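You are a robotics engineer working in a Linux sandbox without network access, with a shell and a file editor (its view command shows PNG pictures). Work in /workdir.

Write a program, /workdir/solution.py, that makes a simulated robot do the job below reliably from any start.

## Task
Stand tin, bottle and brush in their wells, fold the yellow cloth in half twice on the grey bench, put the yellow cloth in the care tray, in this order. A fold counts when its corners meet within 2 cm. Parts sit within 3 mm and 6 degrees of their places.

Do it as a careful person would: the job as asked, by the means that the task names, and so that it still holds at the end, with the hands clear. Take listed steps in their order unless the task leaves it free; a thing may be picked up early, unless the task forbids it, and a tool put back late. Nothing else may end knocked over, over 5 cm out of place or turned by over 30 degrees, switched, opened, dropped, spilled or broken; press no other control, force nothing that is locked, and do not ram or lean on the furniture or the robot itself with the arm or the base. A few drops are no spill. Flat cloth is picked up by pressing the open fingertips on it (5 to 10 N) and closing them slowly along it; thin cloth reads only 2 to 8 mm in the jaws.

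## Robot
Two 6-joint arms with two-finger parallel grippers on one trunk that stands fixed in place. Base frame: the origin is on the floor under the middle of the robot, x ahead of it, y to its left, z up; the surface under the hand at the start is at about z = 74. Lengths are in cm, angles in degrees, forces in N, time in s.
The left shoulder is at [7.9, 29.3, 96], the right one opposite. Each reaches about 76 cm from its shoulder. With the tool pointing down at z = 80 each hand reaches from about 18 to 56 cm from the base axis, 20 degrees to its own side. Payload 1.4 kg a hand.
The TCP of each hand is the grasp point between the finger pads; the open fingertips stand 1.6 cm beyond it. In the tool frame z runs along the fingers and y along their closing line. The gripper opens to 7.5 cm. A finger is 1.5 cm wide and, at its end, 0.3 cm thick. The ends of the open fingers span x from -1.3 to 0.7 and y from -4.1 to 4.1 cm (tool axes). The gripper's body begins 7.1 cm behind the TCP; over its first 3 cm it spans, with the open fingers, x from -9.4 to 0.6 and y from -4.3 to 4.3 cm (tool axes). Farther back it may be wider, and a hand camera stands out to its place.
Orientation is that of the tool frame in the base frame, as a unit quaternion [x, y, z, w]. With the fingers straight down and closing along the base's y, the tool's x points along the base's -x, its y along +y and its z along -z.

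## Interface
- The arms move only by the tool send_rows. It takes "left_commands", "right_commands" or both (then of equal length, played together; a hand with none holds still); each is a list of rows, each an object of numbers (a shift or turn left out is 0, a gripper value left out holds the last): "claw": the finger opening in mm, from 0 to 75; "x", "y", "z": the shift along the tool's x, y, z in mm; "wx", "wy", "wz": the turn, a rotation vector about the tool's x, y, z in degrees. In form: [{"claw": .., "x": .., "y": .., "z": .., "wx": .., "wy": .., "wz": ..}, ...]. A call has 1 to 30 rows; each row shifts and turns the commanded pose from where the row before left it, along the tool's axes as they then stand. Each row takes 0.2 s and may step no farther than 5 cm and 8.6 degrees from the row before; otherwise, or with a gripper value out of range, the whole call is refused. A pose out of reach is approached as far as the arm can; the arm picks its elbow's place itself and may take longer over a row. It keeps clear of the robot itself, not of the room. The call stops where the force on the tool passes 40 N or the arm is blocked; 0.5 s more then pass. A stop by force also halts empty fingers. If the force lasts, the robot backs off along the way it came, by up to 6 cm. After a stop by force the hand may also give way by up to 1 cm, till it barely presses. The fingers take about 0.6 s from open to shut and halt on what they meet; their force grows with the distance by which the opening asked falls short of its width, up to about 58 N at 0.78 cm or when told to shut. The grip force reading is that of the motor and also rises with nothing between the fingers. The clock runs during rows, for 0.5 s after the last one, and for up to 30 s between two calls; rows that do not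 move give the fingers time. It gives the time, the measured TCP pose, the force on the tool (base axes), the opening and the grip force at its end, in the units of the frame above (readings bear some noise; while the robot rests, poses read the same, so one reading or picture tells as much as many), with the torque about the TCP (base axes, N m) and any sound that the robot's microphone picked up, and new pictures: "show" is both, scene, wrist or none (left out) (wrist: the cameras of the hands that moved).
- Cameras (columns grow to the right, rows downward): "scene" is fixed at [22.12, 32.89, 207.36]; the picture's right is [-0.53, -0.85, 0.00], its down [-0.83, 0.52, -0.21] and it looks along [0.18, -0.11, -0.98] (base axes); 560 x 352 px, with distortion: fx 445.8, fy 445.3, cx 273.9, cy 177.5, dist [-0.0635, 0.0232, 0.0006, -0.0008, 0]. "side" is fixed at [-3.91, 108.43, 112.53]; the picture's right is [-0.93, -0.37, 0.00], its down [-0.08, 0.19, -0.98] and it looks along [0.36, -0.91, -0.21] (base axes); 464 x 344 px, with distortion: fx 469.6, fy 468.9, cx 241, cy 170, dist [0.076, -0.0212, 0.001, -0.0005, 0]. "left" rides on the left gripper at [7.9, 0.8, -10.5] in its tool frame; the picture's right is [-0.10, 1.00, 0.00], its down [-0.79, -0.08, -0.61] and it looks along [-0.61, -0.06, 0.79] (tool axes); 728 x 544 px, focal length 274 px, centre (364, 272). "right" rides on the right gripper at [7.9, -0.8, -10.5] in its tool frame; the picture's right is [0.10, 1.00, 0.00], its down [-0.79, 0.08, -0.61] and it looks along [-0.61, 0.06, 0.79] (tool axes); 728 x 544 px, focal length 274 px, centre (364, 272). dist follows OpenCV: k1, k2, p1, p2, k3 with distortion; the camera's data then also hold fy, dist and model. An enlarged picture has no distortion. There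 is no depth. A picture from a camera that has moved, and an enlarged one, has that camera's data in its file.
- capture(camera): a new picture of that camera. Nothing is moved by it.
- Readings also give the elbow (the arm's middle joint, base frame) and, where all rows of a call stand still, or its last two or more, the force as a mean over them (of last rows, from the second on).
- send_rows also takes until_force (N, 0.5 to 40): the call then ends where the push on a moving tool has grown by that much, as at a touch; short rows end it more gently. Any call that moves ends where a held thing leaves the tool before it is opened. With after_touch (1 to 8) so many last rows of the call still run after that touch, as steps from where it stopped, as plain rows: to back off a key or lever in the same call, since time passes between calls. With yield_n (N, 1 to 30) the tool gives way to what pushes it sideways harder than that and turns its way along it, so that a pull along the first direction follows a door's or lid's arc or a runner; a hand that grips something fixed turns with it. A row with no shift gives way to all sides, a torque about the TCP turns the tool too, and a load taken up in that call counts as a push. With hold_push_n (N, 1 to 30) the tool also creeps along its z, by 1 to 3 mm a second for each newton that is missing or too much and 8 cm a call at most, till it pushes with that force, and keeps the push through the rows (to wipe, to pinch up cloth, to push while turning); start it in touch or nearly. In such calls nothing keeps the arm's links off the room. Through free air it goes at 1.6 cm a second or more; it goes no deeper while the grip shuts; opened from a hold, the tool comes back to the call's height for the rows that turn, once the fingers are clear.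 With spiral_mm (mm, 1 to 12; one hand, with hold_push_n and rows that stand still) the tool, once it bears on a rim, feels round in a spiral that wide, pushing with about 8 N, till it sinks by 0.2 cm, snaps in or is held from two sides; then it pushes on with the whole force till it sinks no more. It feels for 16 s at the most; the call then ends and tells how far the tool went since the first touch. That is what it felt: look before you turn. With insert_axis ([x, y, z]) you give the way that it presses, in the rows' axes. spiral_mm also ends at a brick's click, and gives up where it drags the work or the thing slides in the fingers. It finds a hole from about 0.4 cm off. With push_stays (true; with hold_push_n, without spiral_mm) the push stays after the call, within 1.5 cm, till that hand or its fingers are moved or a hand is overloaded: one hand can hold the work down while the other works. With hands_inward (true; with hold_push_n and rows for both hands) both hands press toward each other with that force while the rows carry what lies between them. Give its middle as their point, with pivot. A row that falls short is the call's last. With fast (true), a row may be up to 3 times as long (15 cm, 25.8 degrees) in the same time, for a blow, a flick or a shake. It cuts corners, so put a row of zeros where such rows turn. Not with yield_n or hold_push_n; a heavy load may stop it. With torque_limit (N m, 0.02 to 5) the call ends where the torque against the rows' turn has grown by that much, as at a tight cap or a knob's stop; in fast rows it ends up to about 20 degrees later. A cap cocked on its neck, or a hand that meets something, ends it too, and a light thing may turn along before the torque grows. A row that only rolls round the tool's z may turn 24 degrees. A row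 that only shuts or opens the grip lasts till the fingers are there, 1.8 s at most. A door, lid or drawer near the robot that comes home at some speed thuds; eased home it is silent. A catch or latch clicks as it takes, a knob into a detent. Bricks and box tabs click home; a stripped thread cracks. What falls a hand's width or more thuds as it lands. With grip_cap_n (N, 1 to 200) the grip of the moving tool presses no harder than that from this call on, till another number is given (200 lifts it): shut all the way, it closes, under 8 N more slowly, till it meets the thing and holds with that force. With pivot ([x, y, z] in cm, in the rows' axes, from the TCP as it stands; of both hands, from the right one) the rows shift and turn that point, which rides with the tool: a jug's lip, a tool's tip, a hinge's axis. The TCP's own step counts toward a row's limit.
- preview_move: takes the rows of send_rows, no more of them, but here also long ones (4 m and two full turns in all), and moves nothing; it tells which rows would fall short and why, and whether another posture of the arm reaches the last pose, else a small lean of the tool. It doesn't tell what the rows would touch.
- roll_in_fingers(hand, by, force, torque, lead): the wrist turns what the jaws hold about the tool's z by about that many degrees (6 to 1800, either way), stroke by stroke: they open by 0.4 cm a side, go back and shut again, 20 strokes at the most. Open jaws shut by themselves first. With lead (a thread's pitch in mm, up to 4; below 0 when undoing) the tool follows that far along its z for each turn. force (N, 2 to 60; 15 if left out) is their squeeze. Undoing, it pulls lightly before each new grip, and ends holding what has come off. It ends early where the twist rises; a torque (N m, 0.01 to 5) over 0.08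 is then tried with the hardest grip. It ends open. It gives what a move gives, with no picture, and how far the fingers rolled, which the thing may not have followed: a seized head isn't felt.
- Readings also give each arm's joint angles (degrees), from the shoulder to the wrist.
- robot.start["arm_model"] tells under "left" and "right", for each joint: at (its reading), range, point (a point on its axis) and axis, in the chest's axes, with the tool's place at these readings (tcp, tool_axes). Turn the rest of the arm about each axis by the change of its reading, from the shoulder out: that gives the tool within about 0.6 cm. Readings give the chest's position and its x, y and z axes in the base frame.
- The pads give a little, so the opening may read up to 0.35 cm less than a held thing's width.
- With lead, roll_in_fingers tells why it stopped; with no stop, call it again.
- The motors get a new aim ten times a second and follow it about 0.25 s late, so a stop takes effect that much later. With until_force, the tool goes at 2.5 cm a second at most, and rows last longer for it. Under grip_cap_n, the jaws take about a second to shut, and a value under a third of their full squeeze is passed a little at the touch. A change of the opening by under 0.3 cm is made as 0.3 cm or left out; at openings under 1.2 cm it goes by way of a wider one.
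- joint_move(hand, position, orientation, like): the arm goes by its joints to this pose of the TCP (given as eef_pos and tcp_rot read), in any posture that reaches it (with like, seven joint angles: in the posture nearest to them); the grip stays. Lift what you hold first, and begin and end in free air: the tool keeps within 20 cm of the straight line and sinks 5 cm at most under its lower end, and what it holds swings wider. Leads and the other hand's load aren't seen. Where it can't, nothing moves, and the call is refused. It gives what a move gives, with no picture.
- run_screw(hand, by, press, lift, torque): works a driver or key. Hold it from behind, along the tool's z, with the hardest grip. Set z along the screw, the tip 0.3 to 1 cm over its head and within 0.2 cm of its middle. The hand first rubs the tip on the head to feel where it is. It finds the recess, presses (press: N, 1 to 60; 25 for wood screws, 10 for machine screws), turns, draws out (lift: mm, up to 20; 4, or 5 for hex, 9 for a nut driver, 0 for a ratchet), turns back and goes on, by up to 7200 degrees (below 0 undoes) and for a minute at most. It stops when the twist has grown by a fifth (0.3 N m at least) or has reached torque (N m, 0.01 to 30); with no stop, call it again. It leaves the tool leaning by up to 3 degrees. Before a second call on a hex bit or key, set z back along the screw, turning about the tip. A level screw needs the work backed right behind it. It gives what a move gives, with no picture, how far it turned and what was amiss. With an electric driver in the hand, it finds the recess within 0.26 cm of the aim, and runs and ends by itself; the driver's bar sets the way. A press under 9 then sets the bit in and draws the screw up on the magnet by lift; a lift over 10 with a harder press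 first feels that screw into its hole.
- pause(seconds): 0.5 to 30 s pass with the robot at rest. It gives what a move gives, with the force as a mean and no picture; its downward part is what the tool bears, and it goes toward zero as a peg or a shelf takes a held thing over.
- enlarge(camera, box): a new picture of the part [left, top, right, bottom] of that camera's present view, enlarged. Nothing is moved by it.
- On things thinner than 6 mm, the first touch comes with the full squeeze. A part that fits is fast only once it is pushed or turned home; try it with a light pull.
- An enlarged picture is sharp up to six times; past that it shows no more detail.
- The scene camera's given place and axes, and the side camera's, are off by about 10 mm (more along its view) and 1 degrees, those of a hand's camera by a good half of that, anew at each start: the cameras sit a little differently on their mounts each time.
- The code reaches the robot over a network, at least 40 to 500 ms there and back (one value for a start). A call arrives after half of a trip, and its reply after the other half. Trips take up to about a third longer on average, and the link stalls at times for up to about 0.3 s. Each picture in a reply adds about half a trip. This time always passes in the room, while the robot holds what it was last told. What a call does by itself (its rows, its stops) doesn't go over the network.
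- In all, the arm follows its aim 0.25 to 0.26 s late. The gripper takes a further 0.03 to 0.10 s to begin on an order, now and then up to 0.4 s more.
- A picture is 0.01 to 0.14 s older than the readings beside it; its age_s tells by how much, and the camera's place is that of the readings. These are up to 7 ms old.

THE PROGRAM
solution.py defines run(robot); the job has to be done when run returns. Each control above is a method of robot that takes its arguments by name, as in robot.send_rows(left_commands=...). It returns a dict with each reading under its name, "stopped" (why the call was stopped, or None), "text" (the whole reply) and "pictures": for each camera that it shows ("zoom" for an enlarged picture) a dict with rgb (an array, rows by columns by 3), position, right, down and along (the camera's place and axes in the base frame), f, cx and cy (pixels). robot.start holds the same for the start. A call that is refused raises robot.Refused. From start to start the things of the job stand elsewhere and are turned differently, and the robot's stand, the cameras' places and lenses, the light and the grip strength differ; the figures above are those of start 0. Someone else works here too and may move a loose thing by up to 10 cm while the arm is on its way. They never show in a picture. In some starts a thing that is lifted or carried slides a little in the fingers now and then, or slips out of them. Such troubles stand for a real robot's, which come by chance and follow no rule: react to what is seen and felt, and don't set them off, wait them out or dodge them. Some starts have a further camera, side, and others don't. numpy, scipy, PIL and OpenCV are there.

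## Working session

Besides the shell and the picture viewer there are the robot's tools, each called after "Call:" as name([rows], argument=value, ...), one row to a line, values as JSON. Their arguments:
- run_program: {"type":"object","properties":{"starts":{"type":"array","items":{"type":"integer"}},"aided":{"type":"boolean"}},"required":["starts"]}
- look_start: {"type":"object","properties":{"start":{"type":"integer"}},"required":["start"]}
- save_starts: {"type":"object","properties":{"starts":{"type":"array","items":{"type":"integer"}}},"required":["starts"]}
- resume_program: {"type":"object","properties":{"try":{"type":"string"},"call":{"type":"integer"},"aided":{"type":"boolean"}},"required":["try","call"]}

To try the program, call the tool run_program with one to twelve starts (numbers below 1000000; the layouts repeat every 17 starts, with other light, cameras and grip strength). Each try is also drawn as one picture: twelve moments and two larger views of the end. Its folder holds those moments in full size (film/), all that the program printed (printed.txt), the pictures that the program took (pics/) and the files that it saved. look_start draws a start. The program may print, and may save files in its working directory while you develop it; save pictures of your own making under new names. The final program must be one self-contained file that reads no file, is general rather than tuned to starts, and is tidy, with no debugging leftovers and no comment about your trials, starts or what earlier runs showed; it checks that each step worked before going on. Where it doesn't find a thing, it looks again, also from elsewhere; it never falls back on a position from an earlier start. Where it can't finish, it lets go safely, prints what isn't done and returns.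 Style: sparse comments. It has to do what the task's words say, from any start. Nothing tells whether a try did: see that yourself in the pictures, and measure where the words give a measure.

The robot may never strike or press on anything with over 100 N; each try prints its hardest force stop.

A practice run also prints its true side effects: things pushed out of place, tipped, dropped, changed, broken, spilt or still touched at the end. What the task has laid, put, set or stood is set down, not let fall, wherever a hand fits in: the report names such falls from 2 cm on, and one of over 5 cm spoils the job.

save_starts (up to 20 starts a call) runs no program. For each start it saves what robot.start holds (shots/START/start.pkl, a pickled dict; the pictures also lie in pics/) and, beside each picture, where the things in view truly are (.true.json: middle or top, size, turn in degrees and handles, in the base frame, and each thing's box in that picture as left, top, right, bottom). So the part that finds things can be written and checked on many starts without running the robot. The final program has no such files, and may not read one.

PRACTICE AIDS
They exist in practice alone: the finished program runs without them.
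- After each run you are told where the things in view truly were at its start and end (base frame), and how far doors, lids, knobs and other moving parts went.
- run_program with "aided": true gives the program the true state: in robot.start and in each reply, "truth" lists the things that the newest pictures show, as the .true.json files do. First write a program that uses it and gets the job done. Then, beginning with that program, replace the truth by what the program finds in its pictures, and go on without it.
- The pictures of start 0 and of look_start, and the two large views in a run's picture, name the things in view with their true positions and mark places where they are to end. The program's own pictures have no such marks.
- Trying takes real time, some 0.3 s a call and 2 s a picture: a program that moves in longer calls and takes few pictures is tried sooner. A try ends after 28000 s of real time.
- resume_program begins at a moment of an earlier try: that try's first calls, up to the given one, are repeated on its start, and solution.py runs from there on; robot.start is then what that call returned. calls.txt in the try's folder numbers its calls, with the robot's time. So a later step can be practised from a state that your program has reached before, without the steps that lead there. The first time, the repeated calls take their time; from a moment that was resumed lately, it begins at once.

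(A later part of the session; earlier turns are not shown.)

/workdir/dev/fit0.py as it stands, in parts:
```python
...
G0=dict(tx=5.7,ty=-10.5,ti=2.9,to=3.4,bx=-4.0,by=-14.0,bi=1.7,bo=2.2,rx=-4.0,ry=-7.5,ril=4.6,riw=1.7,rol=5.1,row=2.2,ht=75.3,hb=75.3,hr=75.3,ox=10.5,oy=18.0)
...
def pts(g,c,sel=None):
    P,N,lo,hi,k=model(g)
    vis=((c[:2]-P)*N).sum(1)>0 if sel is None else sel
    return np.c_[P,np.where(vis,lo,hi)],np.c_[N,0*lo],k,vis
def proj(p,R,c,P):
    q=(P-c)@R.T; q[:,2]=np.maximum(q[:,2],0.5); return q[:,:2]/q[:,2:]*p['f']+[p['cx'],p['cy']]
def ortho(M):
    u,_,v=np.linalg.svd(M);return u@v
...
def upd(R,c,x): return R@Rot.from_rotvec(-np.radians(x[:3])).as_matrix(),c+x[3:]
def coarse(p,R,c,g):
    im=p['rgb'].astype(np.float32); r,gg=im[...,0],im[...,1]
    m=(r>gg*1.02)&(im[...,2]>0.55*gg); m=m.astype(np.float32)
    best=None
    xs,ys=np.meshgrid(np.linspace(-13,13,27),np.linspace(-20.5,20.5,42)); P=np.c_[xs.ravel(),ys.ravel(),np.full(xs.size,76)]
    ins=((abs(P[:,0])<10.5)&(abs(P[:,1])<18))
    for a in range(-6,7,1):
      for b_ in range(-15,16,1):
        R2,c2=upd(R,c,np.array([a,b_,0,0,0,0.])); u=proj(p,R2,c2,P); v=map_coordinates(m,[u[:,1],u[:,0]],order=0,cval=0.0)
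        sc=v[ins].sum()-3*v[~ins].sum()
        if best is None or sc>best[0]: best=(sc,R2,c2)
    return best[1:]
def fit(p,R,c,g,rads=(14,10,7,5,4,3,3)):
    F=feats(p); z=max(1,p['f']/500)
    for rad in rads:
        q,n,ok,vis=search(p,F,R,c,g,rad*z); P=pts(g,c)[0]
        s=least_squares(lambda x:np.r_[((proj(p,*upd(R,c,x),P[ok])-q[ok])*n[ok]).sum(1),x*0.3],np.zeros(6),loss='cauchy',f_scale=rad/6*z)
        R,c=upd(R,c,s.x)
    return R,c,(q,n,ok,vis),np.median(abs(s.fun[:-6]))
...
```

Call:
run_program(starts=[0,2,6,9,11,13], aided=true)

```text
start 0: the program ran to its end; ended at 78 s after 61 calls; force stops 0; side effects: none; picture: runs/007_start0/film.png
truly, at the start (base frame, cm): green wax tin middle [28.4, 0.7, 75.2], turned -108.0 degrees; wooden polishing brush middle [29.3, -17.4, 75.4], turned 47.0 degrees; leather cream bottle middle [30.2, -25.4, 77.4], turned -87.0 degrees; yellow cloth middle [41.6, 27.6, 74.1], its own corners [[28.5, 45.5, 74.1], [23.9, 15.6, 74.1], [53.9, 10.4, 74.1], [58.4, 40.3, 74.1]], 100% lying open; grey bench top [63.8, 0.3, 74.0], turned -90.0 degrees; care tray top [47.5, -7.0, 74.6], turned -90.0 degrees; wooden care tray middle [47.5, -14.2, 75.2], turned -90.0 degrees
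truly, at the end (base frame, cm): green wax tin middle [27.1, -5.2, 75.2], turned -108.0 degrees; wooden polishing brush middle [29.3, -17.4, 75.4], turned 47.0 degrees; leather cream bottle middle [30.2, -25.4, 77.4], turned -87.0 degrees; yellow cloth middle [41.6, 27.6, 74.1], its own corners [[28.5, 45.5, 74.1], [23.9, 15.6, 74.1], [53.9, 10.4, 74.1], [58.4, 40.3, 74.1]], 100% lying open; grey bench top [63.8, 0.3, 74.0], turned -90.0 degrees; care tray top [47.5, -7.0, 74.6], turned -90.0 degrees; wooden care tray middle [47.5, -14.2, 75.2], turned -90.0 degrees
31  1.45 -4.  ] None real 1.5
cal left t 54.2 cmd [27.84 15.23 85.54] err [ 0.09 -0.26 -0.36] rot [-0.19  0.85 -0.34] F [1.5, -2.7, -0.2] w 1.01 0.1 q [34.1, 18.9, 0.0, 113.6, 51.6, 90.7, 4.7] None real 2.9
jm left 55.4 err [-0.71  0.77 -0.19] [1.77 2.65 3.25] None real 1.2
cal left t 57.0 cmd [25.01 16.11 84.7 ] err [ 0.11  0.16 -0.04] rot [0.5  0.5  0.32] F [2.4, -1.8, 0.2] w 7.49 0.1 q [37.6, -9.5, 0.0, 145.2, 25.4, 84.0, -34.9] None real 3.6
jm left 58.2 err [-0.58  0.11  0.09] [ 0.49  0.35 -2.42] None real 1.5
cal left t 59.4 cmd [41.24  5.77 81.24] err [-0.52  0.01  0.19] rot [-0.04  0.49 -0.82] F [-2.3, 1.7, 0.3] w 7.49 0.1 q [34.7, 30.7, 0.0, 105.3, 20.5, 90.1, 1.8] None real 2.5
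jm left 60.3 err [ 0.66 -0.78 -0.51] [-0.16 -1.53  1.63] None real 1.4
cal left t 61.7 cmd [25.64  6.06 82.68] err [ 0.19 -0.17 -0.5 ] rot [ 0.59 -0.24  0.4 ] F [1.6, -2.5, -0.1] w 4.99 0.1 q [47.1, 23.8, 0.0, 113.2, 39.0, 80.2, -12.6] None real 2.5
jm left 62.8 err [ 0.4  -0.78  0.67] [-2.96 -1.2  -0.09] None real 1.9
cal left t 64.1 cmd [39.82  7.01 87.68] err [ 0.23 -0.25  0.51] rot [-1.44 -0.91  0.08] F [-1.2, -0.2, -0.2] w 2.47 0.1 q [38.5, 31.1, 0.0, 87.0, 49.2, 97.3, -12.1] None real 2.7
jm left 65.4 err [0.56 0.58 0.85] [ 0.36 -2.16  4.1 ] None real 1.7
cal left t 66.8 cmd [53.25 12.31 81.65] err [0.62 0.02 1.23] rot [-0.39 -2.01  0.67] F [-1.8, 0.7, 0.8] w 0.96 0.0 q [24.6, 63.3, 0.0, 42.3, 73.0, 88.3, -84.0] None real 2.5
jm left 68.4 err [-0.72  0.5  -0.86] [ 2.34  1.91 -1.31] None real 2.1
cal left t 69.9 cmd [41.36 15.11 82.5 ] err [-0.22  0.14 -0.75] rot [ 1.26  1.09 -0.51] F [3.1, -0.9, -1.1] w 7.49 0.0 q [17.2, 27.0, 0.0, 110.1, 28.5, 67.1, -43.1] None real 2.4
jm left 71.0 err [ 0.72 -1.21  0.39] [-3.9  -2.45 -3.37] None real 1.7
cal left t 72.1 cmd [38.1  11.53 85.5 ] err [-0.17 -0.29  0.36] rot [-1.02 -0.41 -0.63] F [-3.4, 1.4, -0.3] w 7.49 0.0 q [30.3, 32.8, 0.0, 89.6, 54.9, 86.1, -13.5] None real 2.0
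jm left 73.3 err [-0.99  0.64 -0.45] [ 1.71  3.71 -3.83] None real 2.2
cal left t 74.6 cmd [26.83  7.34 79.71] err [-0.32  0.06 -0.45] rot [ 0.73  1.41 -0.54] F [1.9, -2.2, -1.6] w 4.99 0.0 q [46.9, 26.9, 0.0, 116.1, 36.4, 98.6, 43.3] None real 3.3
jm left 75.8 err [-0.81  0.46 -0.63] [0.99 3.51 4.36] None real 1.9
cal left t 77.2 cmd [38.46 21.55 79.74] err [-0.24  0.2  -0.52] rot [0.67 1.6  0.66] F [1.2, -0.3, -0.3] w 2.5 0.1 q [11.5, 17.6, 0.0, 132.5, 6.4, 78.9, -21.2] None real 3.0
jm left 78.5 err [ 0.89  0.33 -0.62] [ 0.64 -2.23 -0.75] None real 1.6

start 2: the program ran to its end; ended at 96 s after 63 calls; force stops 0; side effects: none; picture: runs/007_start2/film.png
truly, at the start (base frame, cm): green wax tin middle [35.9, -5.9, 75.2], turned -87.0 degrees; wooden polishing brush middle [34.9, -18.1, 75.4], turned 150.0 degrees; leather cream bottle middle [33.8, -34.1, 77.4], turned -108.0 degrees; yellow cloth middle [53.1, 21.5, 74.1], its own corners [[38.0, 37.8, 74.1], [36.9, 7.5, 74.1], [67.3, 5.8, 74.1], [68.4, 36.1, 74.1]], 100% lying open; grey bench top [68.7, -4.7, 74.0], turned -90.0 degrees; care tray top [52.5, -12.0, 74.6], turned -90.0 degrees; wooden care tray middle [52.5, -19.2, 75.2], turned -90.0 degrees
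truly, at the end (base frame, cm): green wax tin middle [35.9, -5.9, 75.2], turned -87.0 degrees; wooden polishing brush middle [34.9, -18.1, 75.4], turned 150.0 degrees; leather cream bottle middle [33.8, -34.1, 77.4], turned -108.0 degrees; yellow cloth middle [53.1, 21.5, 74.1], its own corners [[38.0, 37.8, 74.1], [36.9, 7.5, 74.1], [67.3, 5.8, 74.1], [68.4, 36.1, 74.1]], 100% lying open; grey bench top [68.7, -4.7, 74.0], turned -90.0 degrees; care tray top [52.5, -12.0, 74.6], turned -90.0 degrees; wooden care tray middle [52.5, -19.2, 75.2], turned -90.0 degrees; glue brush middle [9.2, 75.6, 76.3], turned -170.0 degrees
truly, parts that move: brown mailer right front ear turns from 90 (shut) to 0 (open) degrees: -0 at the start, -0 to -0 on the way, -0 at the end; brown mailer front wall turns from 90 (shut) to 0 (open) degrees: 0 at the start, 0 to 0 on the way, 0 at the end
 0.4 ] [-0.29 -2.01  4.28] None real 2.0
cal left t 65.2 cmd [44.42 17.66 91.8 ] err [-0.04  0.22  0.33] rot [ 0.19 -0.98  0.74] F [-3.1, 1.2, -1.1] w 1.0 0.0 q [20.8, 27.2, 0.0, 83.5, 56.6, 94.1, -14.6] None real 3.0
jm left 66.8 err [-0.42  0.33 -0.22] [1.14 0.49 2.28] None real 2.6
cal left t 68.6 cmd [54.85  2.55 80.71] err [ 0.21 -0.15  0.73] rot [-0.05 -0.97  0.47] F [-5.4, 2.7, 0.2] w 7.5 0.1 q [29.5, 68.0, 0.0, 36.7, 58.0, 78.9, -50.0] None real 3.1
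jm left 70.4 err [-0.33  0.14 -0.4 ] [ 0.61  2.54 -2.95] None real 2.2
cal left t 71.8 cmd [25.03  4.09 85.7 ] err [-0.22  0.03 -0.48] rot [ 0.82  1.52 -0.41] F [2.2, -2.8, -0.3] w 7.5 0.0 q [53.0, 28.5, 0.0, 99.1, 57.0, 95.8, 30.6] None real 3.6
jm left 73.3 err [0.67 0.4  0.59] [ 0.01 -2.37  4.93] None real 1.9
cal left t 74.9 cmd [43.87  7.03 86.89] err [0.21 0.34 0.54] rot [-0.06 -1.27  0.96] F [-4.0, 2.3, -1.6] w 5.0 0.0 q [32.4, 45.4, 0.0, 64.5, 65.3, 85.8, -34.5] None real 2.5
jm left 76.3 err [ 0.94  0.9  -0.3 ] [ 1.58 -1.09 -0.26] None real 1.3
cal left t 77.9 cmd [44.42 14.92 90.56] err [ 0.41  0.23 -0.47] rot [ 0.53 -0.1  -0.42] F [3.3, -0.5, 0.6] w 2.5 0.0 q [20.2, 37.3, 0.0, 72.1, 65.2, 80.6, -30.4] None real 3.0
jm left 79.3 err [-1.21  1.02 -1.45] [2.75 4.87 2.76] None real 1.9
cal left t 80.9 cmd [47.05 10.89 86.75] err [-0.05  0.41 -0.83] rot [1.29 1.53 0.97] F [4.0, -1.6, -0.6] w 1.0 0.0 q [21.4, 30.5, 0.0, 94.8, 33.5, 70.2, -50.1] None real 2.3
jm left 82.4 err [-0.17 -1.26  0.92] [-2.98 -1.74 -3.32] None real 2.3
cal left t 85.0 cmd [42.64 -4.14 89.95] err [-0.2  -0.37  0.7 ] rot [-1.48 -0.77 -1.1 ] F [0.1, -0.1, -0.8] w 7.45 0.2 q [42.4, 42.7, 0.0, 62.9, 53.0, 80.4, -24.9] None real 3.8
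jm left 86.7 err [-0.6   0.51 -0.66] [ 1.66  2.66 -0.69] None real 2.0
cal left t 88.0 cmd [31.61  6.24 85.86] err [-0.21  0.2  -0.61] rot [ 0.96  1.61 -0.62] F [1.7, -1.8, -1.3] w 7.45 0.1 q [45.5, 17.3, 0.0, 114.1, 33.3, 89.9, -21.6] None real 2.3
jm left 89.3 err [ 0.52  0.55 -0.17] [ 2.32 -0.73  1.55] None real 1.5
cal left t 90.9 cmd [34.08  6.93 89.93] err [ 0.11  0.12 -0.14] rot [0.78 0.43 0.63] F [2.5, -1.1, -0.1] w 4.94 0.1 q [34.4, 9.4, 0.0, 115.1, 30.7, 74.1, -21.9] None real 2.4
jm left 92.2 err [-1.05  1.04 -0.46] [1.93 2.53 3.72] None real 1.8
cal left t 93.8 cmd [43.11 15.36 81.6 ] err [-0.48  0.58 -0.09] rot [0.68 0.87 0.97] F [-2.4, 0.6, -0.1] w 2.45 0.0 q [16.0, 27.8, 0.0, 109.6, 27.2, 66.7, -52.0] None real 3.1
jm left 95.4 err [ 1.06  0.35 -0.19] [-0.09 -1.98 -2.48] None real 2.6

start 6: the program ran to its end; ended at 88 s after 61 calls; force stops 0; side effects: none; picture: runs/007_start6/film.png
truly, at the start (base frame, cm): green wax tin middle [35.3, -5.2, 75.2], turned -113.0 degrees; wooden polishing brush middle [34.1, -18.5, 75.4], turned -114.0 degrees; leather cream bottle middle [36.0, -28.0, 77.4], turned -86.0 degrees; yellow cloth middle [53.0, 25.0, 74.1], its own corners [[33.6, 35.8, 74.1], [42.0, 6.7, 74.1], [71.3, 14.5, 74.1], [63.0, 43.6, 74.1]], 100% lying open; grey bench top [68.8, 0.3, 74.0], turned -90.0 degrees; care tray top [52.5, -7.0, 74.6], turned -90.0 degrees; wooden care tray middle [52.5, -14.2, 75.2], turned -90.0 degrees
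truly, at the end (base frame, cm): green wax tin middle [35.3, -5.2, 75.2], turned -113.0 degrees; wooden polishing brush middle [34.1, -18.5, 75.4], turned -114.0 degrees; leather cream bottle middle [36.0, -28.0, 77.4], turned -86.0 degrees; yellow cloth middle [53.0, 25.0, 74.1], its own corners [[33.6, 35.8, 74.1], [42.0, 6.7, 74.1], [71.3, 14.5, 74.1], [63.0, 43.6, 74.1]], 100% lying open; grey bench top [68.8, 0.3, 74.0], turned -90.0 degrees; care tray top [52.5, -7.0, 74.6], turned -90.0 degrees; wooden care tray middle [52.5, -14.2, 75.2], turned -90.0 degrees
9 -0.53] [2.16 0.12 3.29] None real 2.0
cal left t 60.0 cmd [35.38 17.09 80.57] err [ 0.18  0.2  -0.5 ] rot [0.79 0.48 1.14] F [2.4, -2.0, -0.5] w 0.99 0.0 q [20.0, 22.8, 0.0, 120.1, 25.9, 83.0, -2.4] None real 3.1
jm left 61.5 err [ 0.39 -0.83  0.19] [-2.86 -1.98  1.47] None real 1.8
cal left t 63.2 cmd [41.34 14.38 87.38] err [-0.15 -0.12  0.36] rot [-0.74 -0.26  0.63] F [-4.1, 2.5, -0.8] w 7.51 0.0 q [30.3, 38.3, 0.0, 78.0, 65.1, 98.7, -21.7] None real 3.0
jm left 64.6 err [-0.46  0.96 -0.52] [ 3.56  1.22 -1.48] None real 2.1
cal left t 65.9 cmd [26.78  2.42 81.66] err [-0.09  0.23 -0.59] rot [ 1.69  0.21 -0.71] F [1.8, -2.5, -0.2] w 7.51 0.0 q [54.3, 25.4, 0.0, 113.1, 30.7, 91.2, -6.7] None real 2.6
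jm left 67.2 err [ 0.55 -0.99  0.5 ] [-3.31 -1.57 -0.82] None real 1.9
cal left t 68.7 cmd [34.15  4.15 87.27] err [-0.14 -0.05  0.37] rot [-0.78 -0.02 -0.45] F [-1.7, 2.1, 0.0] w 5.0 0.2 q [47.2, 31.1, 0.0, 88.5, 54.4, 98.6, -6.5] None real 2.9
jm left 70.1 err [ 0.66  0.37 -0.09] [-0.14 -1.79 -2.39] None real 2.4
cal left t 71.6 cmd [37.72  2.27 82.11] err [0.22 0.24 0.34] rot [-0.   -0.71 -0.4 ] F [-2.8, 3.5, -1.0] w 2.52 0.1 q [38.5, 56.4, 0.0, 58.2, 71.7, 90.1, 22.4] None real 3.3
jm left 72.9 err [-0.52  1.66 -0.76] [1.49 2.78 6.01] None real 1.2
cal left t 74.6 cmd [52.37 18.39 81.3 ] err [-0.24  0.25 -0.8 ] rot [0.81 1.26 0.8 ] F [3.4, -1.7, -0.5] w 0.99 0.1 q [14.4, 48.8, 0.0, 74.8, 42.7, 85.0, -26.1] None real 2.9
jm left 76.0 err [-0.99 -0.12 -0.58] [ 0.93  2.99 -2.75] None real 2.2
cal left t 77.7 cmd [32.8   5.41 81.46] err [-0.33 -0.05 -0.62] rot [ 0.64  1.28 -0.93] F [2.2, -2.3, -0.5] w 7.48 0.0 q [46.9, 29.6, 0.0, 107.5, 32.6, 97.3, -5.6] None real 3.0
jm left 78.9 err [ 1.22 -0.29  0.67] [-0.94 -3.89  2.45] None real 1.6
cal left t 80.2 cmd [37.14  6.3  86.17] err [0.33 0.08 0.61] rot [-0.49 -1.46  0.93] F [-1.2, 2.5, 0.6] w 7.48 0.1 q [37.2, 29.8, 0.0, 91.7, 48.3, 85.4, -20.8] None real 2.4
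jm left 81.7 err [0.54 0.54 0.08] [-0.09 -1.52  2.27] None real 1.8
cal left t 83.2 cmd [48.79 19.8  80.32] err [0.1  0.13 0.37] rot [ 0.   -0.63  0.95] F [-5.2, 1.1, -0.9] w 4.96 0.1 q [14.6, 61.3, 0.0, 52.3, 72.0, 85.2, -34.1] None real 2.4
jm left 84.5 err [ 0.09  0.34 -0.33] [2.51 0.56 3.03] None real 2.0
cal left t 86.0 cmd [50.8  17.03 85.7 ] err [ 0.2  -0.03 -0.28] rot [ 0.9  -0.12  0.27] F [3.7, -1.1, 0.6] w 2.48 0.1 q [12.8, 54.0, 0.0, 53.9, 72.2, 67.3, -67.2] None real 3.1
jm left 87.7 err [-0.28 -0.31  0.02] [-1.63  0.94 -2.26] None real 2.6

start 9: the program ran to its end; ended at 98 s after 61 calls; force stops 0; side effects: none; picture: runs/007_start9/film.png
truly, at the start (base frame, cm): green wax tin middle [27.8, -16.7, 75.2], turned -108.0 degrees; wooden polishing brush middle [30.3, -30.4, 75.4], turned 147.0 degrees; leather cream bottle middle [28.3, -40.7, 77.4], turned -88.0 degrees; yellow cloth middle [46.8, 11.5, 74.1], its own corners [[34.3, 29.8, 74.1], [28.7, 0.1, 74.1], [58.5, -6.1, 74.1], [64.0, 23.6, 74.1]], 100% lying open; grey bench top [63.7, -14.7, 74.0], turned -90.0 degrees; care tray top [47.5, -22.0, 74.6], turned -90.0 degrees; wooden care tray middle [47.5, -29.2, 75.2], turned -90.0 degrees
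truly, at the end (base frame, cm): green wax tin middle [27.8, -16.7, 75.2], turned -108.0 degrees; wooden polishing brush middle [30.3, -30.4, 75.4], turned 147.0 degrees; leather cream bottle middle [28.3, -40.7, 77.4], turned -88.0 degrees; yellow cloth middle [46.8, 11.5, 74.1], its own corners [[34.3, 29.8, 74.1], [28.7, 0.1, 74.1], [58.5, -6.1, 74.1], [64.0, 23.6, 74.1]], 100% lying open; grey bench top [63.7, -14.7, 74.0], turned -90.0 degrees; care tray top [47.5, -22.0, 74.6], turned -90.0 degrees; wooden care tray middle [47.5, -29.2, 75.2], turned -90.0 degrees; glue brush middle [4.2, 65.6, 76.3], turned -170.0 degrees
3.98 -0.06 -2.56] None real 1.9
cal left t 67.6 cmd [23.71 -7.55 82.78] err [-0.24 -0.32  0.61] rot [-1.19 -0.   -0.86] F [-1.3, 2.3, -0.4] w 1.01 0.1 q [66.3, 56.4, 0.0, 56.1, 74.4, 95.3, 10.2] None real 2.9
jm left 69.1 err [-0.4   0.95 -0.65] [ 3.15  1.93 -2.28] None real 1.9
cal left t 70.9 cmd [ 34.45 -13.43  84.94] err [ 0.01  0.32 -0.78] rot [ 1.    0.85 -0.3 ] F [0.1, 0.0, -0.9] w 7.5 0.0 q [58.2, 45.0, 0.0, 75.0, 35.2, 103.0, 32.2] None real 3.7
jm left 72.2 err [ 0.61 -0.45  1.01] [-0.98 -1.81  3.27] None real 1.7
cal left t 73.6 cmd [ 29.69 -10.19  79.5 ] err [ 0.34 -0.55  0.98] rot [-1.33 -1.26  0.79] F [-1.2, 1.6, 1.5] w 7.5 0.0 q [58.0, 45.6, 0.0, 81.0, 35.8, 88.7, 11.2] None real 2.7
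jm left 75.1 err [ 0.67 -0.95  0.64] [-2.8  -2.12  0.7 ] None real 1.8
cal left t 76.7 cmd [33.72 -5.91 81.56] err [ 0.1  -0.25  0.73] rot [-1.04 -0.7   0.69] F [-3.1, 3.4, 0.5] w 5.0 0.1 q [51.3, 60.0, 0.0, 50.4, 69.6, 89.6, 10.7] None real 3.2
jm left 78.2 err [ 0.12  0.18 -0.11] [ 0.17 -0.13 -4.25] None real 1.7
cal left t 79.8 cmd [25.02 -8.65 86.4 ] err [-0.04  0.04 -0.28] rot [ 0.75  0.1  -0.71] F [1.7, -0.1, -0.2] w 2.51 0.0 q [58.0, 47.3, 0.0, 65.8, 68.6, 86.6, 50.6] None real 2.8
jm left 81.5 err [-1.08  0.52 -0.87] [2.21 3.44 1.12] None real 2.2
cal left t 83.1 cmd [29.52 -1.33 82.65] err [-0.4   0.01 -0.62] rot [0.89 1.37 0.21] F [1.2, -2.9, -0.7] w 1.01 0.0 q [51.1, 23.2, 0.0, 115.9, 17.2, 90.1, 22.5] None real 3.8
jm left 84.6 err [-0.05 -0.1   0.44] [-0.88 -0.16  3.92] None real 1.4
cal left t 86.4 cmd [37.5  -4.83 79.9 ] err [-0.08 -0.04  0.47] rot [-0.23 -0.69  0.47] F [-0.9, 0.6, 1.2] w 7.5 0.0 q [47.6, 38.1, 0.0, 96.7, 19.2, 82.5, -25.2] None real 2.5
jm left 88.0 err [ 0.15 -0.3  -0.56] [-1.35  0.36 -4.33] None real 1.6
cal left t 89.4 cmd [25.21 -0.59 87.98] err [-0.11  0.1  -0.53] rot [ 0.16  0.67 -0.7 ] F [-0.1, -0.1, -1.3] w 7.5 0.0 q [54.5, 27.7, 0.0, 93.8, 56.5, 92.8, 43.3] None real 2.9
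jm left 91.0 err [-0.62  0.22  0.08] [0.7  0.14 2.52] None real 2.1
cal left t 92.7 cmd [ 35.2  -10.18  80.55] err [-0.28 -0.06  0.47] rot [ 0.1  -0.46  0.32] F [-2.2, 2.6, 0.4] w 5.0 0.1 q [54.1, 58.1, 0.0, 56.0, 54.8, 90.1, 2.8] None real 2.9
jm left 94.4 err [-0.27  0.53 -0.33] [1.88 1.26 1.63] None real 2.3
cal left t 96.0 cmd [33.4   2.56 86.91] err [-0.04  0.13 -0.32] rot [0.83 0.35 0.63] F [2.0, -1.8, -0.1] w 2.51 0.1 q [41.6, 22.0, 0.0, 104.7, 35.0, 77.9, -16.6] None real 3.6
jm left 98.0 err [ 0.68  0.24 -0.17] [ 0.01 -0.92 -0.75] None real 2.8

start 11: the program ran to its end; ended at 86 s after 61 calls; force stops 0; side effects: none; picture: runs/007_start11/film.png
truly, at the start (base frame, cm): green wax tin middle [40.8, -14.8, 75.2], turned -110.0 degrees; wooden polishing brush middle [39.9, -28.7, 75.4], turned -38.0 degrees; leather cream bottle middle [39.5, -38.2, 77.4], turned -64.0 degrees; yellow cloth middle [56.2, 13.7, 74.1], its own corners [[39.7, 28.5, 74.1], [41.4, -1.7, 74.1], [71.8, -0.5, 74.1], [70.0, 29.7, 74.1]], 100% lying open; grey bench top [73.7, -9.7, 74.0], turned -90.0 degrees; care tray top [57.5, -17.0, 74.6], turned -90.0 degrees; wooden care tray middle [57.5, -24.2, 75.2], turned -90.0 degrees
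truly, at the end (base frame, cm): green wax tin middle [40.8, -14.8, 75.2], turned -110.0 degrees; wooden polishing brush middle [39.9, -28.7, 75.4], turned -38.0 degrees; leather cream bottle middle [39.5, -38.2, 77.4], turned -64.0 degrees; yellow cloth middle [56.2, 13.7, 74.1], its own corners [[39.7, 28.5, 74.1], [41.4, -1.7, 74.1], [71.8, -0.5, 74.1], [70.0, 29.7, 74.1]], 100% lying open; grey bench top [73.7, -9.7, 74.0], turned -90.0 degrees; care tray top [57.5, -17.0, 74.6], turned -90.0 degrees; glue brush middle [14.2, 70.6, 76.3], turned -170.0 degrees; white charger middle [27.7, 81.8, 86.6], turned -90.0 degrees; wooden care tray middle [57.5, -24.2, 75.2], turned -90.0 degrees
truly, parts that move: brown mailer front wall turns from 90 (shut) to 0 (open) degrees: 0 at the start, 0 to 0 on the way, 0 at the end; brown mailer right front ear turns from 90 (shut) to 0 (open) degrees: -0 at the start, -0 to -0 on the way, -0 at the end; brown mailer left front ear turns from 90 (shut) to 0 (open) degrees: -0 at the start, -0 to -0 on the way, -0 at the end
  0.17] [ 1.62 -1.02 -1.34] None real 1.4
cal left t 59.0 cmd [46.73 -2.76 81.87] err [-0.06  0.45  0.38] rot [ 0.77 -0.38 -0.02] F [-2.3, 1.2, -0.3] w 0.99 0.0 q [34.7, 52.0, 0.0, 66.3, 41.1, 72.1, -24.0] None real 3.0
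jm left 60.4 err [-0.87  0.12 -1.09] [ 0.85  2.63 -4.5 ] None real 2.0
cal left t 62.1 cmd [39.06 -1.23 80.01] err [-0.4  -0.07 -0.89] rot [ 0.53  1.34 -0.97] F [2.4, -2.7, -0.9] w 7.5 0.0 q [42.1, 45.9, 0.0, 83.3, 38.1, 92.6, 28.2] None real 3.0
jm left 63.3 err [-0.65  1.04 -1.69] [0.97 2.64 4.49] None real 1.7
cal left t 64.6 cmd [48.27  7.85 81.95] err [-0.73  0.73 -1.63] rot [1.7  2.23 0.99] F [-0.4, 0.0, -1.6] w 7.5 0.1 q [28.8, 45.8, 0.0, 81.0, 36.9, 92.4, -6.9] None real 2.5
jm left 66.1 err [-1.25 -0.26 -0.72] [ 0.26  1.19 -5.4 ] None real 2.2
cal left t 67.6 cmd [ 26.49 -11.89  81.26] err [-0.41  0.09 -0.7 ] rot [ 0.48  0.72 -1.08] F [0.5, 0.1, -1.4] w 4.99 0.2 q [62.7, 44.9, 0.0, 81.6, 43.8, 99.2, 67.6] None real 2.9
jm left 69.1 err [ 0.28  0.22 -0.71] [ 1.18 -0.09  4.71] None real 1.7
cal left t 70.6 cmd [35.13  0.71 91.32] err [ 0.06  0.42 -0.71] rot [1.11 0.32 0.83] F [-1.6, 0.5, -0.9] w 2.51 0.0 q [43.1, 31.3, 0.0, 80.5, 57.2, 82.6, -13.1] None real 3.0
jm left 71.7 err [-0.71  1.08 -0.21] [2.8  1.53 2.08] None real 1.3
cal left t 73.2 cmd [40.95 -2.6  87.39] err [-0.36  0.56 -0.07] rot [1.01 0.74 0.66] F [-2.9, 2.1, 0.4] w 0.99 0.1 q [39.5, 39.1, 0.0, 76.7, 45.7, 74.7, -23.1] None real 2.1
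jm left 74.6 err [-0.82  0.06 -1.13] [ 1.68  2.21 -4.81] None real 2.5
cal left t 76.3 cmd [39.44 -7.13 88.88] err [-0.46  0.07 -1.06] rot [ 1.2   1.69 -0.93] F [1.3, -1.9, -0.2] w 7.46 0.0 q [48.5, 38.7, 0.0, 77.0, 40.2, 98.1, 30.8] None real 3.4
jm left 77.5 err [1.66 0.75 0.77] [-0.1  -3.12  4.52] None real 1.6
cal left t 78.8 cmd [44.12  7.94 85.44] err [ 0.73 -0.17  0.72] rot [-0.41 -1.93  0.96] F [0.7, 0.8, 1.3] w 7.46 0.1 q [30.0, 39.2, 0.0, 78.1, 48.8, 92.4, 7.0] None real 2.6
jm left 80.0 err [-0.64  0.08  0.45] [0.01 0.66 1.96] None real 1.6
cal left t 81.6 cmd [53.68  5.85 84.28] err [-0.46  0.12  0.54] rot [ 0.39 -0.    0.31] F [-3.7, 1.7, 0.1] w 4.95 0.0 q [28.5, 51.1, 0.0, 61.7, 43.8, 92.3, -9.8] None real 2.3
jm left 82.7 err [ 0.88  0.08 -0.14] [ 0.31 -1.14  3.  ] None real 1.8
cal left t 84.2 cmd [45.43  6.84 88.06] err [ 0.37  0.18 -0.22] rot [ 0.49 -0.2   0.98] F [1.9, -1.9, -0.3] w 2.44 0.0 q [29.8, 38.9, 0.0, 75.0, 51.0, 82.5, -28.0] None real 2.5
jm left 85.9 err [ 0.36  0.11 -0.17] [-0.23 -0.03 -1.33] None real 1.9

start 13: the program ran to its end; ended at 94 s after 61 calls; force stops 0; side effects: none; picture: runs/007_start13/film.png
truly, at the start (base frame, cm): green wax tin middle [22.8, -9.5, 75.2], turned -77.0 degrees; wooden polishing brush middle [25.7, -21.7, 75.4], turned -22.0 degrees; leather cream bottle middle [27.9, -33.0, 77.4], turned -72.0 degrees; yellow cloth middle [41.5, 23.7, 74.1], its own corners [[33.1, 44.2, 74.1], [21.5, 16.2, 74.1], [49.3, 4.1, 74.1], [60.9, 31.9, 74.1]], 100% lying open; grey bench top [58.7, -4.7, 74.0], turned -90.0 degrees; care tray top [42.5, -12.0, 74.6], turned -90.0 degrees; wooden care tray middle [42.5, -19.2, 75.2], turned -90.0 degrees
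truly, at the end (base frame, cm): green wax tin middle [22.8, -9.5, 75.2], turned -77.0 degrees; wooden polishing brush middle [25.7, -21.7, 75.4], turned -22.0 degrees; leather cream bottle middle [27.9, -33.0, 77.4], turned -72.0 degrees; yellow cloth middle [41.5, 23.7, 74.1], its own corners [[33.1, 44.2, 74.1], [21.5, 16.2, 74.1], [49.3, 4.1, 74.1], [60.9, 31.9, 74.1]], 100% lying open; grey bench top [58.7, -4.7, 74.0], turned -90.0 degrees; care tray top [42.5, -12.0, 74.6], turned -90.0 degrees; wooden care tray middle [42.5, -19.2, 75.2], turned -90.0 degrees
 0.7  0.28] [ 1.27 -1.15  2.12] None real 2.3
cal left t 64.0 cmd [51.37  9.63 80.39] err [0.36 0.26 0.79] rot [ 0.02 -1.03  0.92] F [1.7, 0.5, 0.9] w 1.0 0.0 q [21.9, 64.8, 0.0, 42.6, 68.3, 73.3, -47.9] None real 3.7
jm left 65.7 err [-0.92  0.53 -0.59] [ 1.25  3.27 -4.4 ] None real 2.4
cal left t 67.5 cmd [25.84 -1.99 81.06] err [-0.44  0.16 -0.73] rot [ 0.95  1.28 -0.76] F [1.3, -3.0, -1.2] w 7.5 0.1 q [57.0, 41.7, 0.0, 88.8, 55.1, 98.7, 56.1] None real 3.5
jm left 69.0 err [-0.11 -0.37 -0.68] [-0.65 -0.77  4.08] None real 2.5
cal left t 70.4 cmd [32.84 -0.45 91.18] err [-0.17  0.11 -0.59] rot [0.81 0.02 0.38] F [-0.1, 0.8, -0.7] w 7.5 0.0 q [53.5, 37.5, 0.0, 71.9, 67.4, 98.3, -13.7] None real 2.9
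jm left 72.0 err [-1.17  0.95 -0.79] [3.22 3.41 2.94] None real 1.7
cal left t 73.5 cmd [38.6  15.73 79.9 ] err [-0.09  0.2  -0.48] rot [1.02 0.96 0.69] F [2.9, -1.3, -0.3] w 5.01 0.0 q [26.5, 27.7, 0.0, 114.2, 30.0, 83.7, -59.7] None real 2.4
jm left 75.3 err [-0.09 -0.58  0.46] [-2.67 -0.19 -4.57] None real 2.2
cal left t 76.9 cmd [28.12 -6.6  82.06] err [-0.24 -0.22  0.56] rot [-0.87  0.05 -0.74] F [-3.2, 3.2, 0.2] w 2.5 0.0 q [54.0, 55.3, 0.0, 59.9, 72.2, 88.2, 51.6] None real 2.5
jm left 78.5 err [-0.99  0.48 -0.6 ] [2.03 2.58 1.04] None real 1.6
cal left t 80.0 cmd [28.78 -2.54 81.69] err [-0.38 -0.1  -0.55] rot [ 0.62  1.1  -0.05] F [1.3, -2.8, -0.9] w 1.0 0.1 q [53.0, 30.8, 0.0, 104.6, 29.9, 92.4, 33.6] None real 2.5
jm left 81.5 err [ 0.4  -0.63  0.16] [-2.17 -2.17  3.05] None real 2.2
cal left t 83.3 cmd [36.36  4.56 82.4 ] err [ 0.01 -0.    0.48] rot [-0.64 -0.34  0.59] F [-1.6, 2.5, 0.5] w 7.5 0.1 q [42.4, 47.7, 0.0, 72.9, 63.5, 94.3, -6.3] None real 2.4
jm left 84.7 err [-0.24  0.96 -1.12] [3.56 1.59 4.45] None real 1.8
cal left t 86.1 cmd [42.78  5.68 82.96] err [-0.17  0.48 -1.1 ] rot [1.62 1.27 0.91] F [4.6, -2.0, -0.1] w 7.5 0.1 q [31.5, 47.1, 0.0, 74.3, 58.2, 72.5, -65.5] None real 2.5
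jm left 87.4 err [-0.63 -0.72 -0.68] [-1.12  2.72 -2.71] None real 2.4
cal left t 88.9 cmd [44.73 11.66 84.92] err [-0.27 -0.29 -0.81] rot [-0.01  1.2  -0.75] F [3.3, -1.7, -0.4] w 5.01 0.1 q [31.0, 39.8, 0.0, 82.5, 52.0, 90.9, -53.8] None real 2.5
jm left 90.2 err [ 0.42 -0.42  1.03] [-2.07 -2.5   3.27] None real 1.9
cal left t 91.8 cmd [49.48 13.25 88.35] err [ 0.12 -0.22  0.8 ] rot [-1.02 -1.22  0.44] F [-0.8, 0.5, 0.8] w 2.5 0.0 q [27.0, 40.3, 0.0, 70.7, 62.0, 91.1, -84.4] None real 3.2
jm left 93.5 err [-0.12  0.41 -0.13] [ 0.33  0.97 -3.29] None real 2.6
```

```bash
cd /workdir; sed -i 's/^def coarse(p,R,c,g):/def coarse(p,R,c,g,A=range(-8,9),B=range(-10,11)):/; s/for a in range(-6,7,1):/for a in A:/; s/for b_ in range(-15,16,1):/for b_ in B:/' dev/fit0.py
cat > dev/t3.py <<'E'
import sys; sys.path.insert(0,'dev')
from fit0 import *
D=[]
G=dict(G0,hb=75.8,ht=75.4,hr=75.1)
for st in (0,2,6,9,11,13):
    L=pickle.load(open(f'runs/007_start{st}/log.pkl','rb'))
    O=np.array([t for t in L[0][2]['truth'] if t['name']=='care tray'][0]['top'])+[0,-7.2,-74.6]
    for tag,cmd,r in L[1:]:
        if tag!='cal': continue
        h=list(r['pictures'])[0]; p=r['pictures'][h]
        R0=ortho(np.array([p['right'],p['down'],p['along']]));c0=p['position']-O
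        R,c=coarse(p,R0,c0,G)
        R,c,m,e=fit(p,R,c,G,rads=(20,14,10,7,5,4,3,3))
        D.append(dict(st=st,h=h,p=p,R=R,c=c,O=O,R0=R0,c0=c0,m=m,e=e,r={k:v for k,v in r.items() if k.startswith(h)}))
    for h in('right','left'): print(st,h,[(int(d['m'][2].sum()),round(float(d['e']),2)) for d in D if d['st']==st and d['h']==h])
pickle.dump(D,open('dev/cal.pkl','wb'))
E
time python3 dev/t3.py
```

```text
0 right [(291, 0.29), (218, 0.25), (204, 0.3), (249, 0.61), (95, 0.18), (149, 0.28), (236, 0.46), (293, 0.39), (237, 0.28), (302, 0.34), (247, 0.29), (210, 0.35), (276, 0.28), (269, 0.47)]
0 left [(75, 0.2), (92, 0.17), (81, 0.78), (143, 0.32), (138, 0.24), (188, 0.26), (194, 0.47), (107, 0.16), (196, 0.26), (65, 0.4), (161, 0.35), (150, 0.21), (199, 0.43), (170, 0.31)]
2 right [(294, 0.42), (66, 0.13), (98, 0.12), (93, 0.28), (238, 0.27), (265, 0.26), (297, 0.47), (260, 0.38), (192, 0.24), (285, 0.35), (286, 0.53), (297, 0.28), (297, 0.46), (323, 0.29)]
2 left [(116, 0.52), (234, 0.36), (51, 0.59), (263, 0.37), (310, 0.5), (183, 0.17), (47, 0.19), (139, 0.4), (78, 0.33), (160, 0.28), (316, 0.31), (268, 0.49), (274, 0.41), (113, 0.28)]
6 right [(279, 0.42), (95, 0.18), (308, 0.31), (87, 0.18), (135, 0.27), (300, 0.33), (251, 0.24), (275, 0.39), (281, 0.51), (67, 0.36), (87, 0.15), (132, 0.26), (207, 0.18), (89, 0.23)]
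6 left [(293, 0.25), (203, 0.18), (212, 0.2), (119, 0.27), (211, 0.23), (49, 0.68), (73, 0.12), (83, 0.51), (249, 0.26), (233, 0.33), (82, 0.62), (270, 0.33), (215, 0.21), (140, 0.17)]
9 right [(229, 0.29), (311, 0.23), (242, 0.27), (274, 0.38), (273, 0.33), (303, 0.37), (319, 0.25), (217, 0.39), (277, 0.36), (300, 0.25), (257, 0.43), (325, 0.25), (133, 0.2), (292, 0.3)]
9 left [(146, 0.19), (76, 0.1), (144, 0.32), (92, 0.19), (53, 0.09), (200, 0.25), (220, 0.44), (50, 0.12), (269, 0.36), (115, 0.39), (192, 0.23), (123, 0.24), (31, 0.86), (159, 0.48)]
11 right [(198, 0.28), (271, 0.38), (263, 0.28), (292, 0.32), (248, 0.28), (262, 0.33), (97, 0.13), (292, 0.31), (319, 0.28), (159, 0.29), (185, 0.17), (294, 0.24), (324, 0.27), (176, 0.37)]
11 left [(238, 0.36), (143, 0.48), (149, 0.27), (77, 0.12), (134, 0.13), (145, 0.15), (143, 0.14), (81, 0.49), (222, 0.43), (157, 0.26), (218, 0.27), (100, 0.15), (236, 0.46), (127, 0.18)]
13 right [(215, 0.47), (300, 0.3), (85, 0.98), (287, 0.34), (242, 0.4), (263, 0.23), (183, 0.33), (306, 0.25), (296, 0.34), (243, 0.33), (288, 0.4), (302, 0.38), (293, 0.37), (309, 0.38)]
13 left [(42, 0.66), (126, 0.13), (224, 0.29), (47, 0.43), (119, 0.19), (204, 0.33), (264, 0.33), (108, 0.33), (260, 0.31), (132, 0.69), (61, 0.27), (131, 0.26), (216, 0.05), (42, 0.29)]
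real	0m13.679s
user	0m13.138s
sys	0m0.648s
```

```bash
cd /workdir; cat > dev/t4.py <<'E'
import sys; sys.path.insert(0,'dev')
from fit0 import *
D=pickle.load(open('dev/cal.pkl','rb'))
G=dict(G0,hb=75.8,ht=75.4,hr=75.1)
good=[d for d in D if d['m'][2].sum()>230 and d['c'][2]<96]
print(len(good))
keys=[k for k in G if k not in('ox','oy')]
for it in range(4):
    H=np.zeros((len(keys),)*2); g=np.zeros(len(keys))
    for d in good:
        p=d['p']; d['R'],d['c'],m,e=fit(p,d['R'],d['c'],G,rads=(3,3)); d['e']=e
        q,n,ok,vis=m
        def res(x):
            G2=dict(G); G2.update({k:G[k]+x[6+i] for i,k in enumerate(keys)})
            return ((proj(p,*upd(d['R'],d['c'],x[:6]),pts(G2,d['c'],vis)[0][ok])-q[ok])*n[ok]).sum(1)
        x0=np.zeros(6+len(keys)); r0=res(x0); J=np.array([(res(x0+1e-3*e_)-r0)/1e-3 for e_ in np.eye(len(x0))]).T
        w=1/(1+(r0/0.6)**2); A=J.T@(J*w[:,None]); b=J.T@(r0*w)
        K=A[6:,:6]@np.linalg.inv(A[:6,:6]); H+=A[6:,6:]-K@A[:6,6:]; g+=b[6:]-K@b[:6]
    dx=-np.linalg.solve(H,g)
    for i,k in enumerate(keys): G[k]+=dx[i]
    print(np.median([d['e'] for d in good]),{k:round(float(v),3) for k,v in G.items()})
E
time python3 dev/t4.py
```

```text
28
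0.34217699192556805 {'tx': 5.725, 'ty': -10.524, 'ti': 2.891, 'to': 3.371, 'bx': -4.006, 'by': -14.017, 'bi': 1.672, 'bo': 2.166, 'rx': -3.994, 'ry': -7.442, 'ril': 4.632, 'riw': 1.74, 'rol': 5.085, 'row': 2.168, 'ht': 75.34, 'hb': 75.597, 'hr': 75.226, 'ox': 10.5, 'oy': 18.0}
0.22856069645640142 {'tx': 5.73, 'ty': -10.528, 'ti': 2.89, 'to': 3.366, 'bx': -4.006, 'by': -14.027, 'bi': 1.669, 'bo': 2.169, 'rx': -3.996, 'ry': -7.418, 'ril': 4.642, 'riw': 1.751, 'rol': 5.075, 'row': 2.164, 'ht': 75.328, 'hb': 75.524, 'hr': 75.271, 'ox': 10.5, 'oy': 18.0}
0.2007111824498698 {'tx': 5.732, 'ty': -10.53, 'ti': 2.89, 'to': 3.364, 'bx': -4.005, 'by': -14.032, 'bi': 1.67, 'bo': 2.173, 'rx': -3.998, 'ry': -7.411, 'ril': 4.644, 'riw': 1.755, 'rol': 5.072, 'row': 2.162, 'ht': 75.325, 'hb': 75.506, 'hr': 75.286, 'ox': 10.5, 'oy': 18.0}
0.18566661513527588 {'tx': 5.732, 'ty': -10.531, 'ti': 2.891, 'to': 3.363, 'bx': -4.005, 'by': -14.034, 'bi': 1.67, 'bo': 2.173, 'rx': -3.998, 'ry': -7.409, 'ril': 4.645, 'riw': 1.756, 'rol': 5.07, 'row': 2.162, 'ht': 75.325, 'hb': 75.502, 'hr': 75.29, 'ox': 10.5, 'oy': 18.0}
real	0m2.916s
user	0m2.795s
sys	0m0.279s
```

```bash
cd /workdir; cat > dev/t5.py <<'E'
import sys; sys.path.insert(0,'dev')
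from fit0 import *
D=pickle.load(open('dev/cal.pkl','rb'))
G=dict(tx=5.73,ty=-10.53,ti=2.89,to=3.365,bx=-4.0,by=-14.03,bi=1.67,bo=2.175,rx=-4.0,ry=-7.41,ril=4.645,riw=1.755,rol=5.07,row=2.16,ht=75.33,hb=75.5,hr=75.29,ox=10.5,oy=18.0)
AM={st:pickle.load(open(f'shots/{st}/start.pkl','rb'))['arm_model'] for st in (0,2,6,9,11,13)}
J=[0,1,3,4,5,6]
def chain(am,q):
    R=np.eye(3);t=np.zeros(3);A=[];P=[]
    for j in J:
        a=np.array(am['axis'][j]);a=a/np.linalg.norm(a);p=np.array(am['point'][j])+[0,0,96]
        A.append(R@a);P.append(R@p+t)
        Rj=Rot.from_rotvec(a*np.radians(q[j]-am['at'][j])).as_matrix()
        t=t+R@(p-Rj@p);R=R@Rj
    return np.array(A),np.array(P),R@(np.array(am['tcp'])+[0,0,96])+t,R@np.array(am['tool_axes']).T
for d in D:
    p=d['p']; d['R'],d['c'],m,d['e']=fit(p,d['R'],d['c'],G,rads=(4,3,3)); q,n,ok,vis=m; d['m']=m
    P=pts(G,d['c'],vis)[0][ok]
    res=lambda x:((proj(p,*upd(d['R'],d['c'],x),P)-q[ok])*n[ok]).sum(1)
    r0=res(np.zeros(6)); Jc=np.array([(res(1e-3*e_)-r0)/1e-3 for e_ in np.eye(6)]).T
    w=1/(1+(r0/0.6)**2)**2; d['H']=Jc.T@(Jc*w[:,None])/1.0**2; d['inl']=(abs(r0)<0.7).sum()
    h=d['h']; d['A'],d['P'],tcp,Rt=chain(AM[d['st']][h],d['r'][h+'_joint angles'])
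    d['tcp']=np.array(d['r'][h+'_eef_pos']); d['Rt']=Rot.from_quat(d['r'][h+'_tcp_rot']).as_matrix()
    Pj=d['P']; W=d['tcp']+d['Rt']@[-4.43,0,-16.6]
    ms=[(1.4,(Pj[1]+Pj[2])/2,1),(1.0,(Pj[2]+Pj[3])/2,2),(0.45,(Pj[3]+W)/2,3),(0.4,W,4),(0.8,W+d['Rt']@[0.3,0,7],5)]
    d['tau']=np.array([sum(np.cross((x-Pj[j])/100,[0,0,-9.81*m_])@d['A'][j] for m_,x,k in ms if k>=j) for j in range(6)])
pickle.dump(D,open('dev/cal2.pkl','wb'))
E
python3 dev/t5.py; cat > dev/t6.py <<'E'
import sys; sys.path.insert(0,'dev')
from fit0 import *
D=[d for d in pickle.load(open('dev/cal2.pkl','rb')) if d['inl']>120 and d['e']<0.35]
print(len(D))
def pred(d,dq,mount):
    R=np.eye(3);t=np.zeros(3)
    for a,p,x in zip(d['A'],d['P'],dq):
        Rj=Rot.from_rotvec(a*np.radians(x)).as_matrix(); t=t+R@(p-Rj@p);R=R@Rj
    Rc=d['R0'].T@Rot.from_rotvec(np.radians(mount[:3])).as_matrix(); c=d['c0']+d['O']+d['R0'].T@mount[3:]
    return (R@Rc).T,R@c+t-d['O']
def raw(d,dq,mount):
    R,c=pred(d,dq,mount); return np.r_[np.degrees(Rot.from_matrix(R.T@d['R']).as_rotvec()),c-d['c']]
keys=sorted({(d['st'],d['h']) for d in D})
for d in D:
    B=np.array([np.r_[a,np.cross(a,d['c']+d['O']-p)*np.pi/180] for a,p in zip(d['A'],d['P'])]).T
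    C=np.linalg.inv(d['H'])+B@np.diag(np.array([.15,.1,.1,.15,.15,.15])**2)@B.T
    d['Wh']=np.linalg.cholesky(np.linalg.inv(C)).T; d['B']=B
def dq(d,x,sh): return x[:6]+sh[:6]*d['tau']+sh[6:12]*np.tanh(d['tau']/0.05)
def f(X):
    sh=X[:12]; out=[sh/3]
    for i,k in enumerate(keys):
        x=X[12+12*i:24+12*i]; out+=[x[:6]/3,x[6:9]/1.5,x[9:]/1.0]
        out+=[d['Wh']@raw(d,dq(d,x,sh),x[6:]) for d in D if (d['st'],d['h'])==k]
    return np.concatenate(out)
s=least_squares(f,np.zeros(12+12*len(keys)),loss='soft_l1',max_nfev=12)
X=s.x; print('shared',X[:12],'rms',np.sqrt(np.mean(s.fun**2)))
for i,k in enumerate(keys):
    x=X[12+12*i:24+12*i]; ds=[d for d in D if (d['st'],d['h'])==k]
    E=np.array([raw(d,dq(d,x,X[:12]),x[6:]) for d in ds])
    print(k,len(ds),x[:6],x[6:9],x[9:],'res',np.sqrt((E**2).mean(0)))
print(np.array([d['tau'] for d in D]).mean(0),np.array([d['tau'] for d in D]).std(0))
pickle.dump((keys,X),open('dev/X.pkl','wb'))
E
time python3 dev/t6.py
```

```text
101
shared [ 0.    0.08 -0.02  0.6  -0.11  0.02  0.   -1.8   1.07  0.07  0.08  0.42] rms 6.694965907044354
(0, 'left') 4 [ 1.17  0.08  0.06 -2.07  1.48 -0.53] [-0.9   0.89  1.32] [-0.06 -0.67 -0.51] res [0.43 0.41 0.32 0.16 0.31 0.22]
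(0, 'right') 12 [ 1.55 -2.5   1.36 -4.53  0.8  -0.45] [-1.01  0.   -0.66] [ 0.37 -1.34  0.43] res [0.64 0.55 0.25 0.38 0.67 0.43]
(2, 'left') 5 [ 0.3   0.28 -0.31 -0.03  1.23  1.49] [-0.28  0.62 -1.  ] [-0.81 -0.32  0.25] res [0.25 0.31 0.33 0.11 0.36 0.39]
(2, 'right') 11 [ 0.08  1.24 -1.    0.67 -0.57 -2.51] [-0.28  1.03 -2.03] [-0.36  0.66 -1.19] res [0.16 0.19 0.14 0.06 0.18 0.16]
(6, 'left') 9 [-0.73  0.38 -0.02  0.78 -0.16  0.92] [-1.04  0.61 -0.48] [-0.36 -0.03 -0.68] res [0.16 0.12 0.15 0.16 0.1  0.1 ]
(6, 'right') 7 [-0.08  0.67 -0.58 -1.75  0.8  -0.64] [-0.27 -0.25 -0.87] [ 0.2  -0.39  1.82] res [0.76 0.28 2.29 0.33 0.2  0.11]
(9, 'left') 4 [-0.04  0.66 -0.09 -0.57 -0.18  0.07] [-0.38  0.15  0.02] [ 0.03 -0.41 -0.27] res [0.09 0.11 0.13 0.08 0.06 0.08]
(9, 'right') 13 [ 0.86  0.77 -0.27 -0.67  1.57 -1.17] [-0.43  0.44 -0.99] [-0.12  0.26 -0.18] res [0.16 0.14 0.15 0.05 0.12 0.12]
(11, 'left') 5 [ 1.66 -0.11 -0.05 -0.45  2.1   0.25] [0.22 1.19 0.51] [ 0.3  -0.22 -0.14] res [0.38 0.32 0.43 0.14 0.18 0.17]
(11, 'right') 13 [ 1.15 -1.8   1.44 -3.46  1.65 -1.05] [-0.7   0.5  -0.72] [-0.21 -1.27 -0.07] res [0.2  0.18 0.18 0.18 0.33 0.24]
(13, 'left') 5 [ -2.49  -1.11  -0.65  -2.06 -15.63   0.19] [-13.77   4.53   3.28] [ 0.31 -1.54  0.18] res [ 14.12   4.92   1.18  46.46 815.95   7.64]
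(13, 'right') 13 [ 0.57 -0.37  1.17 -2.48  1.55  1.85] [-0.39 -1.29  1.17] [ 0.04 -0.24 -0.79] res [0.11 0.39 0.12 0.19 0.19 0.19]
[0.   9.14 5.28 0.22 0.   0.  ] [0.   2.6  0.34 0.25 0.08 0.  ]
real	0m19.684s
user	0m20.784s
sys	0m0.112s
```

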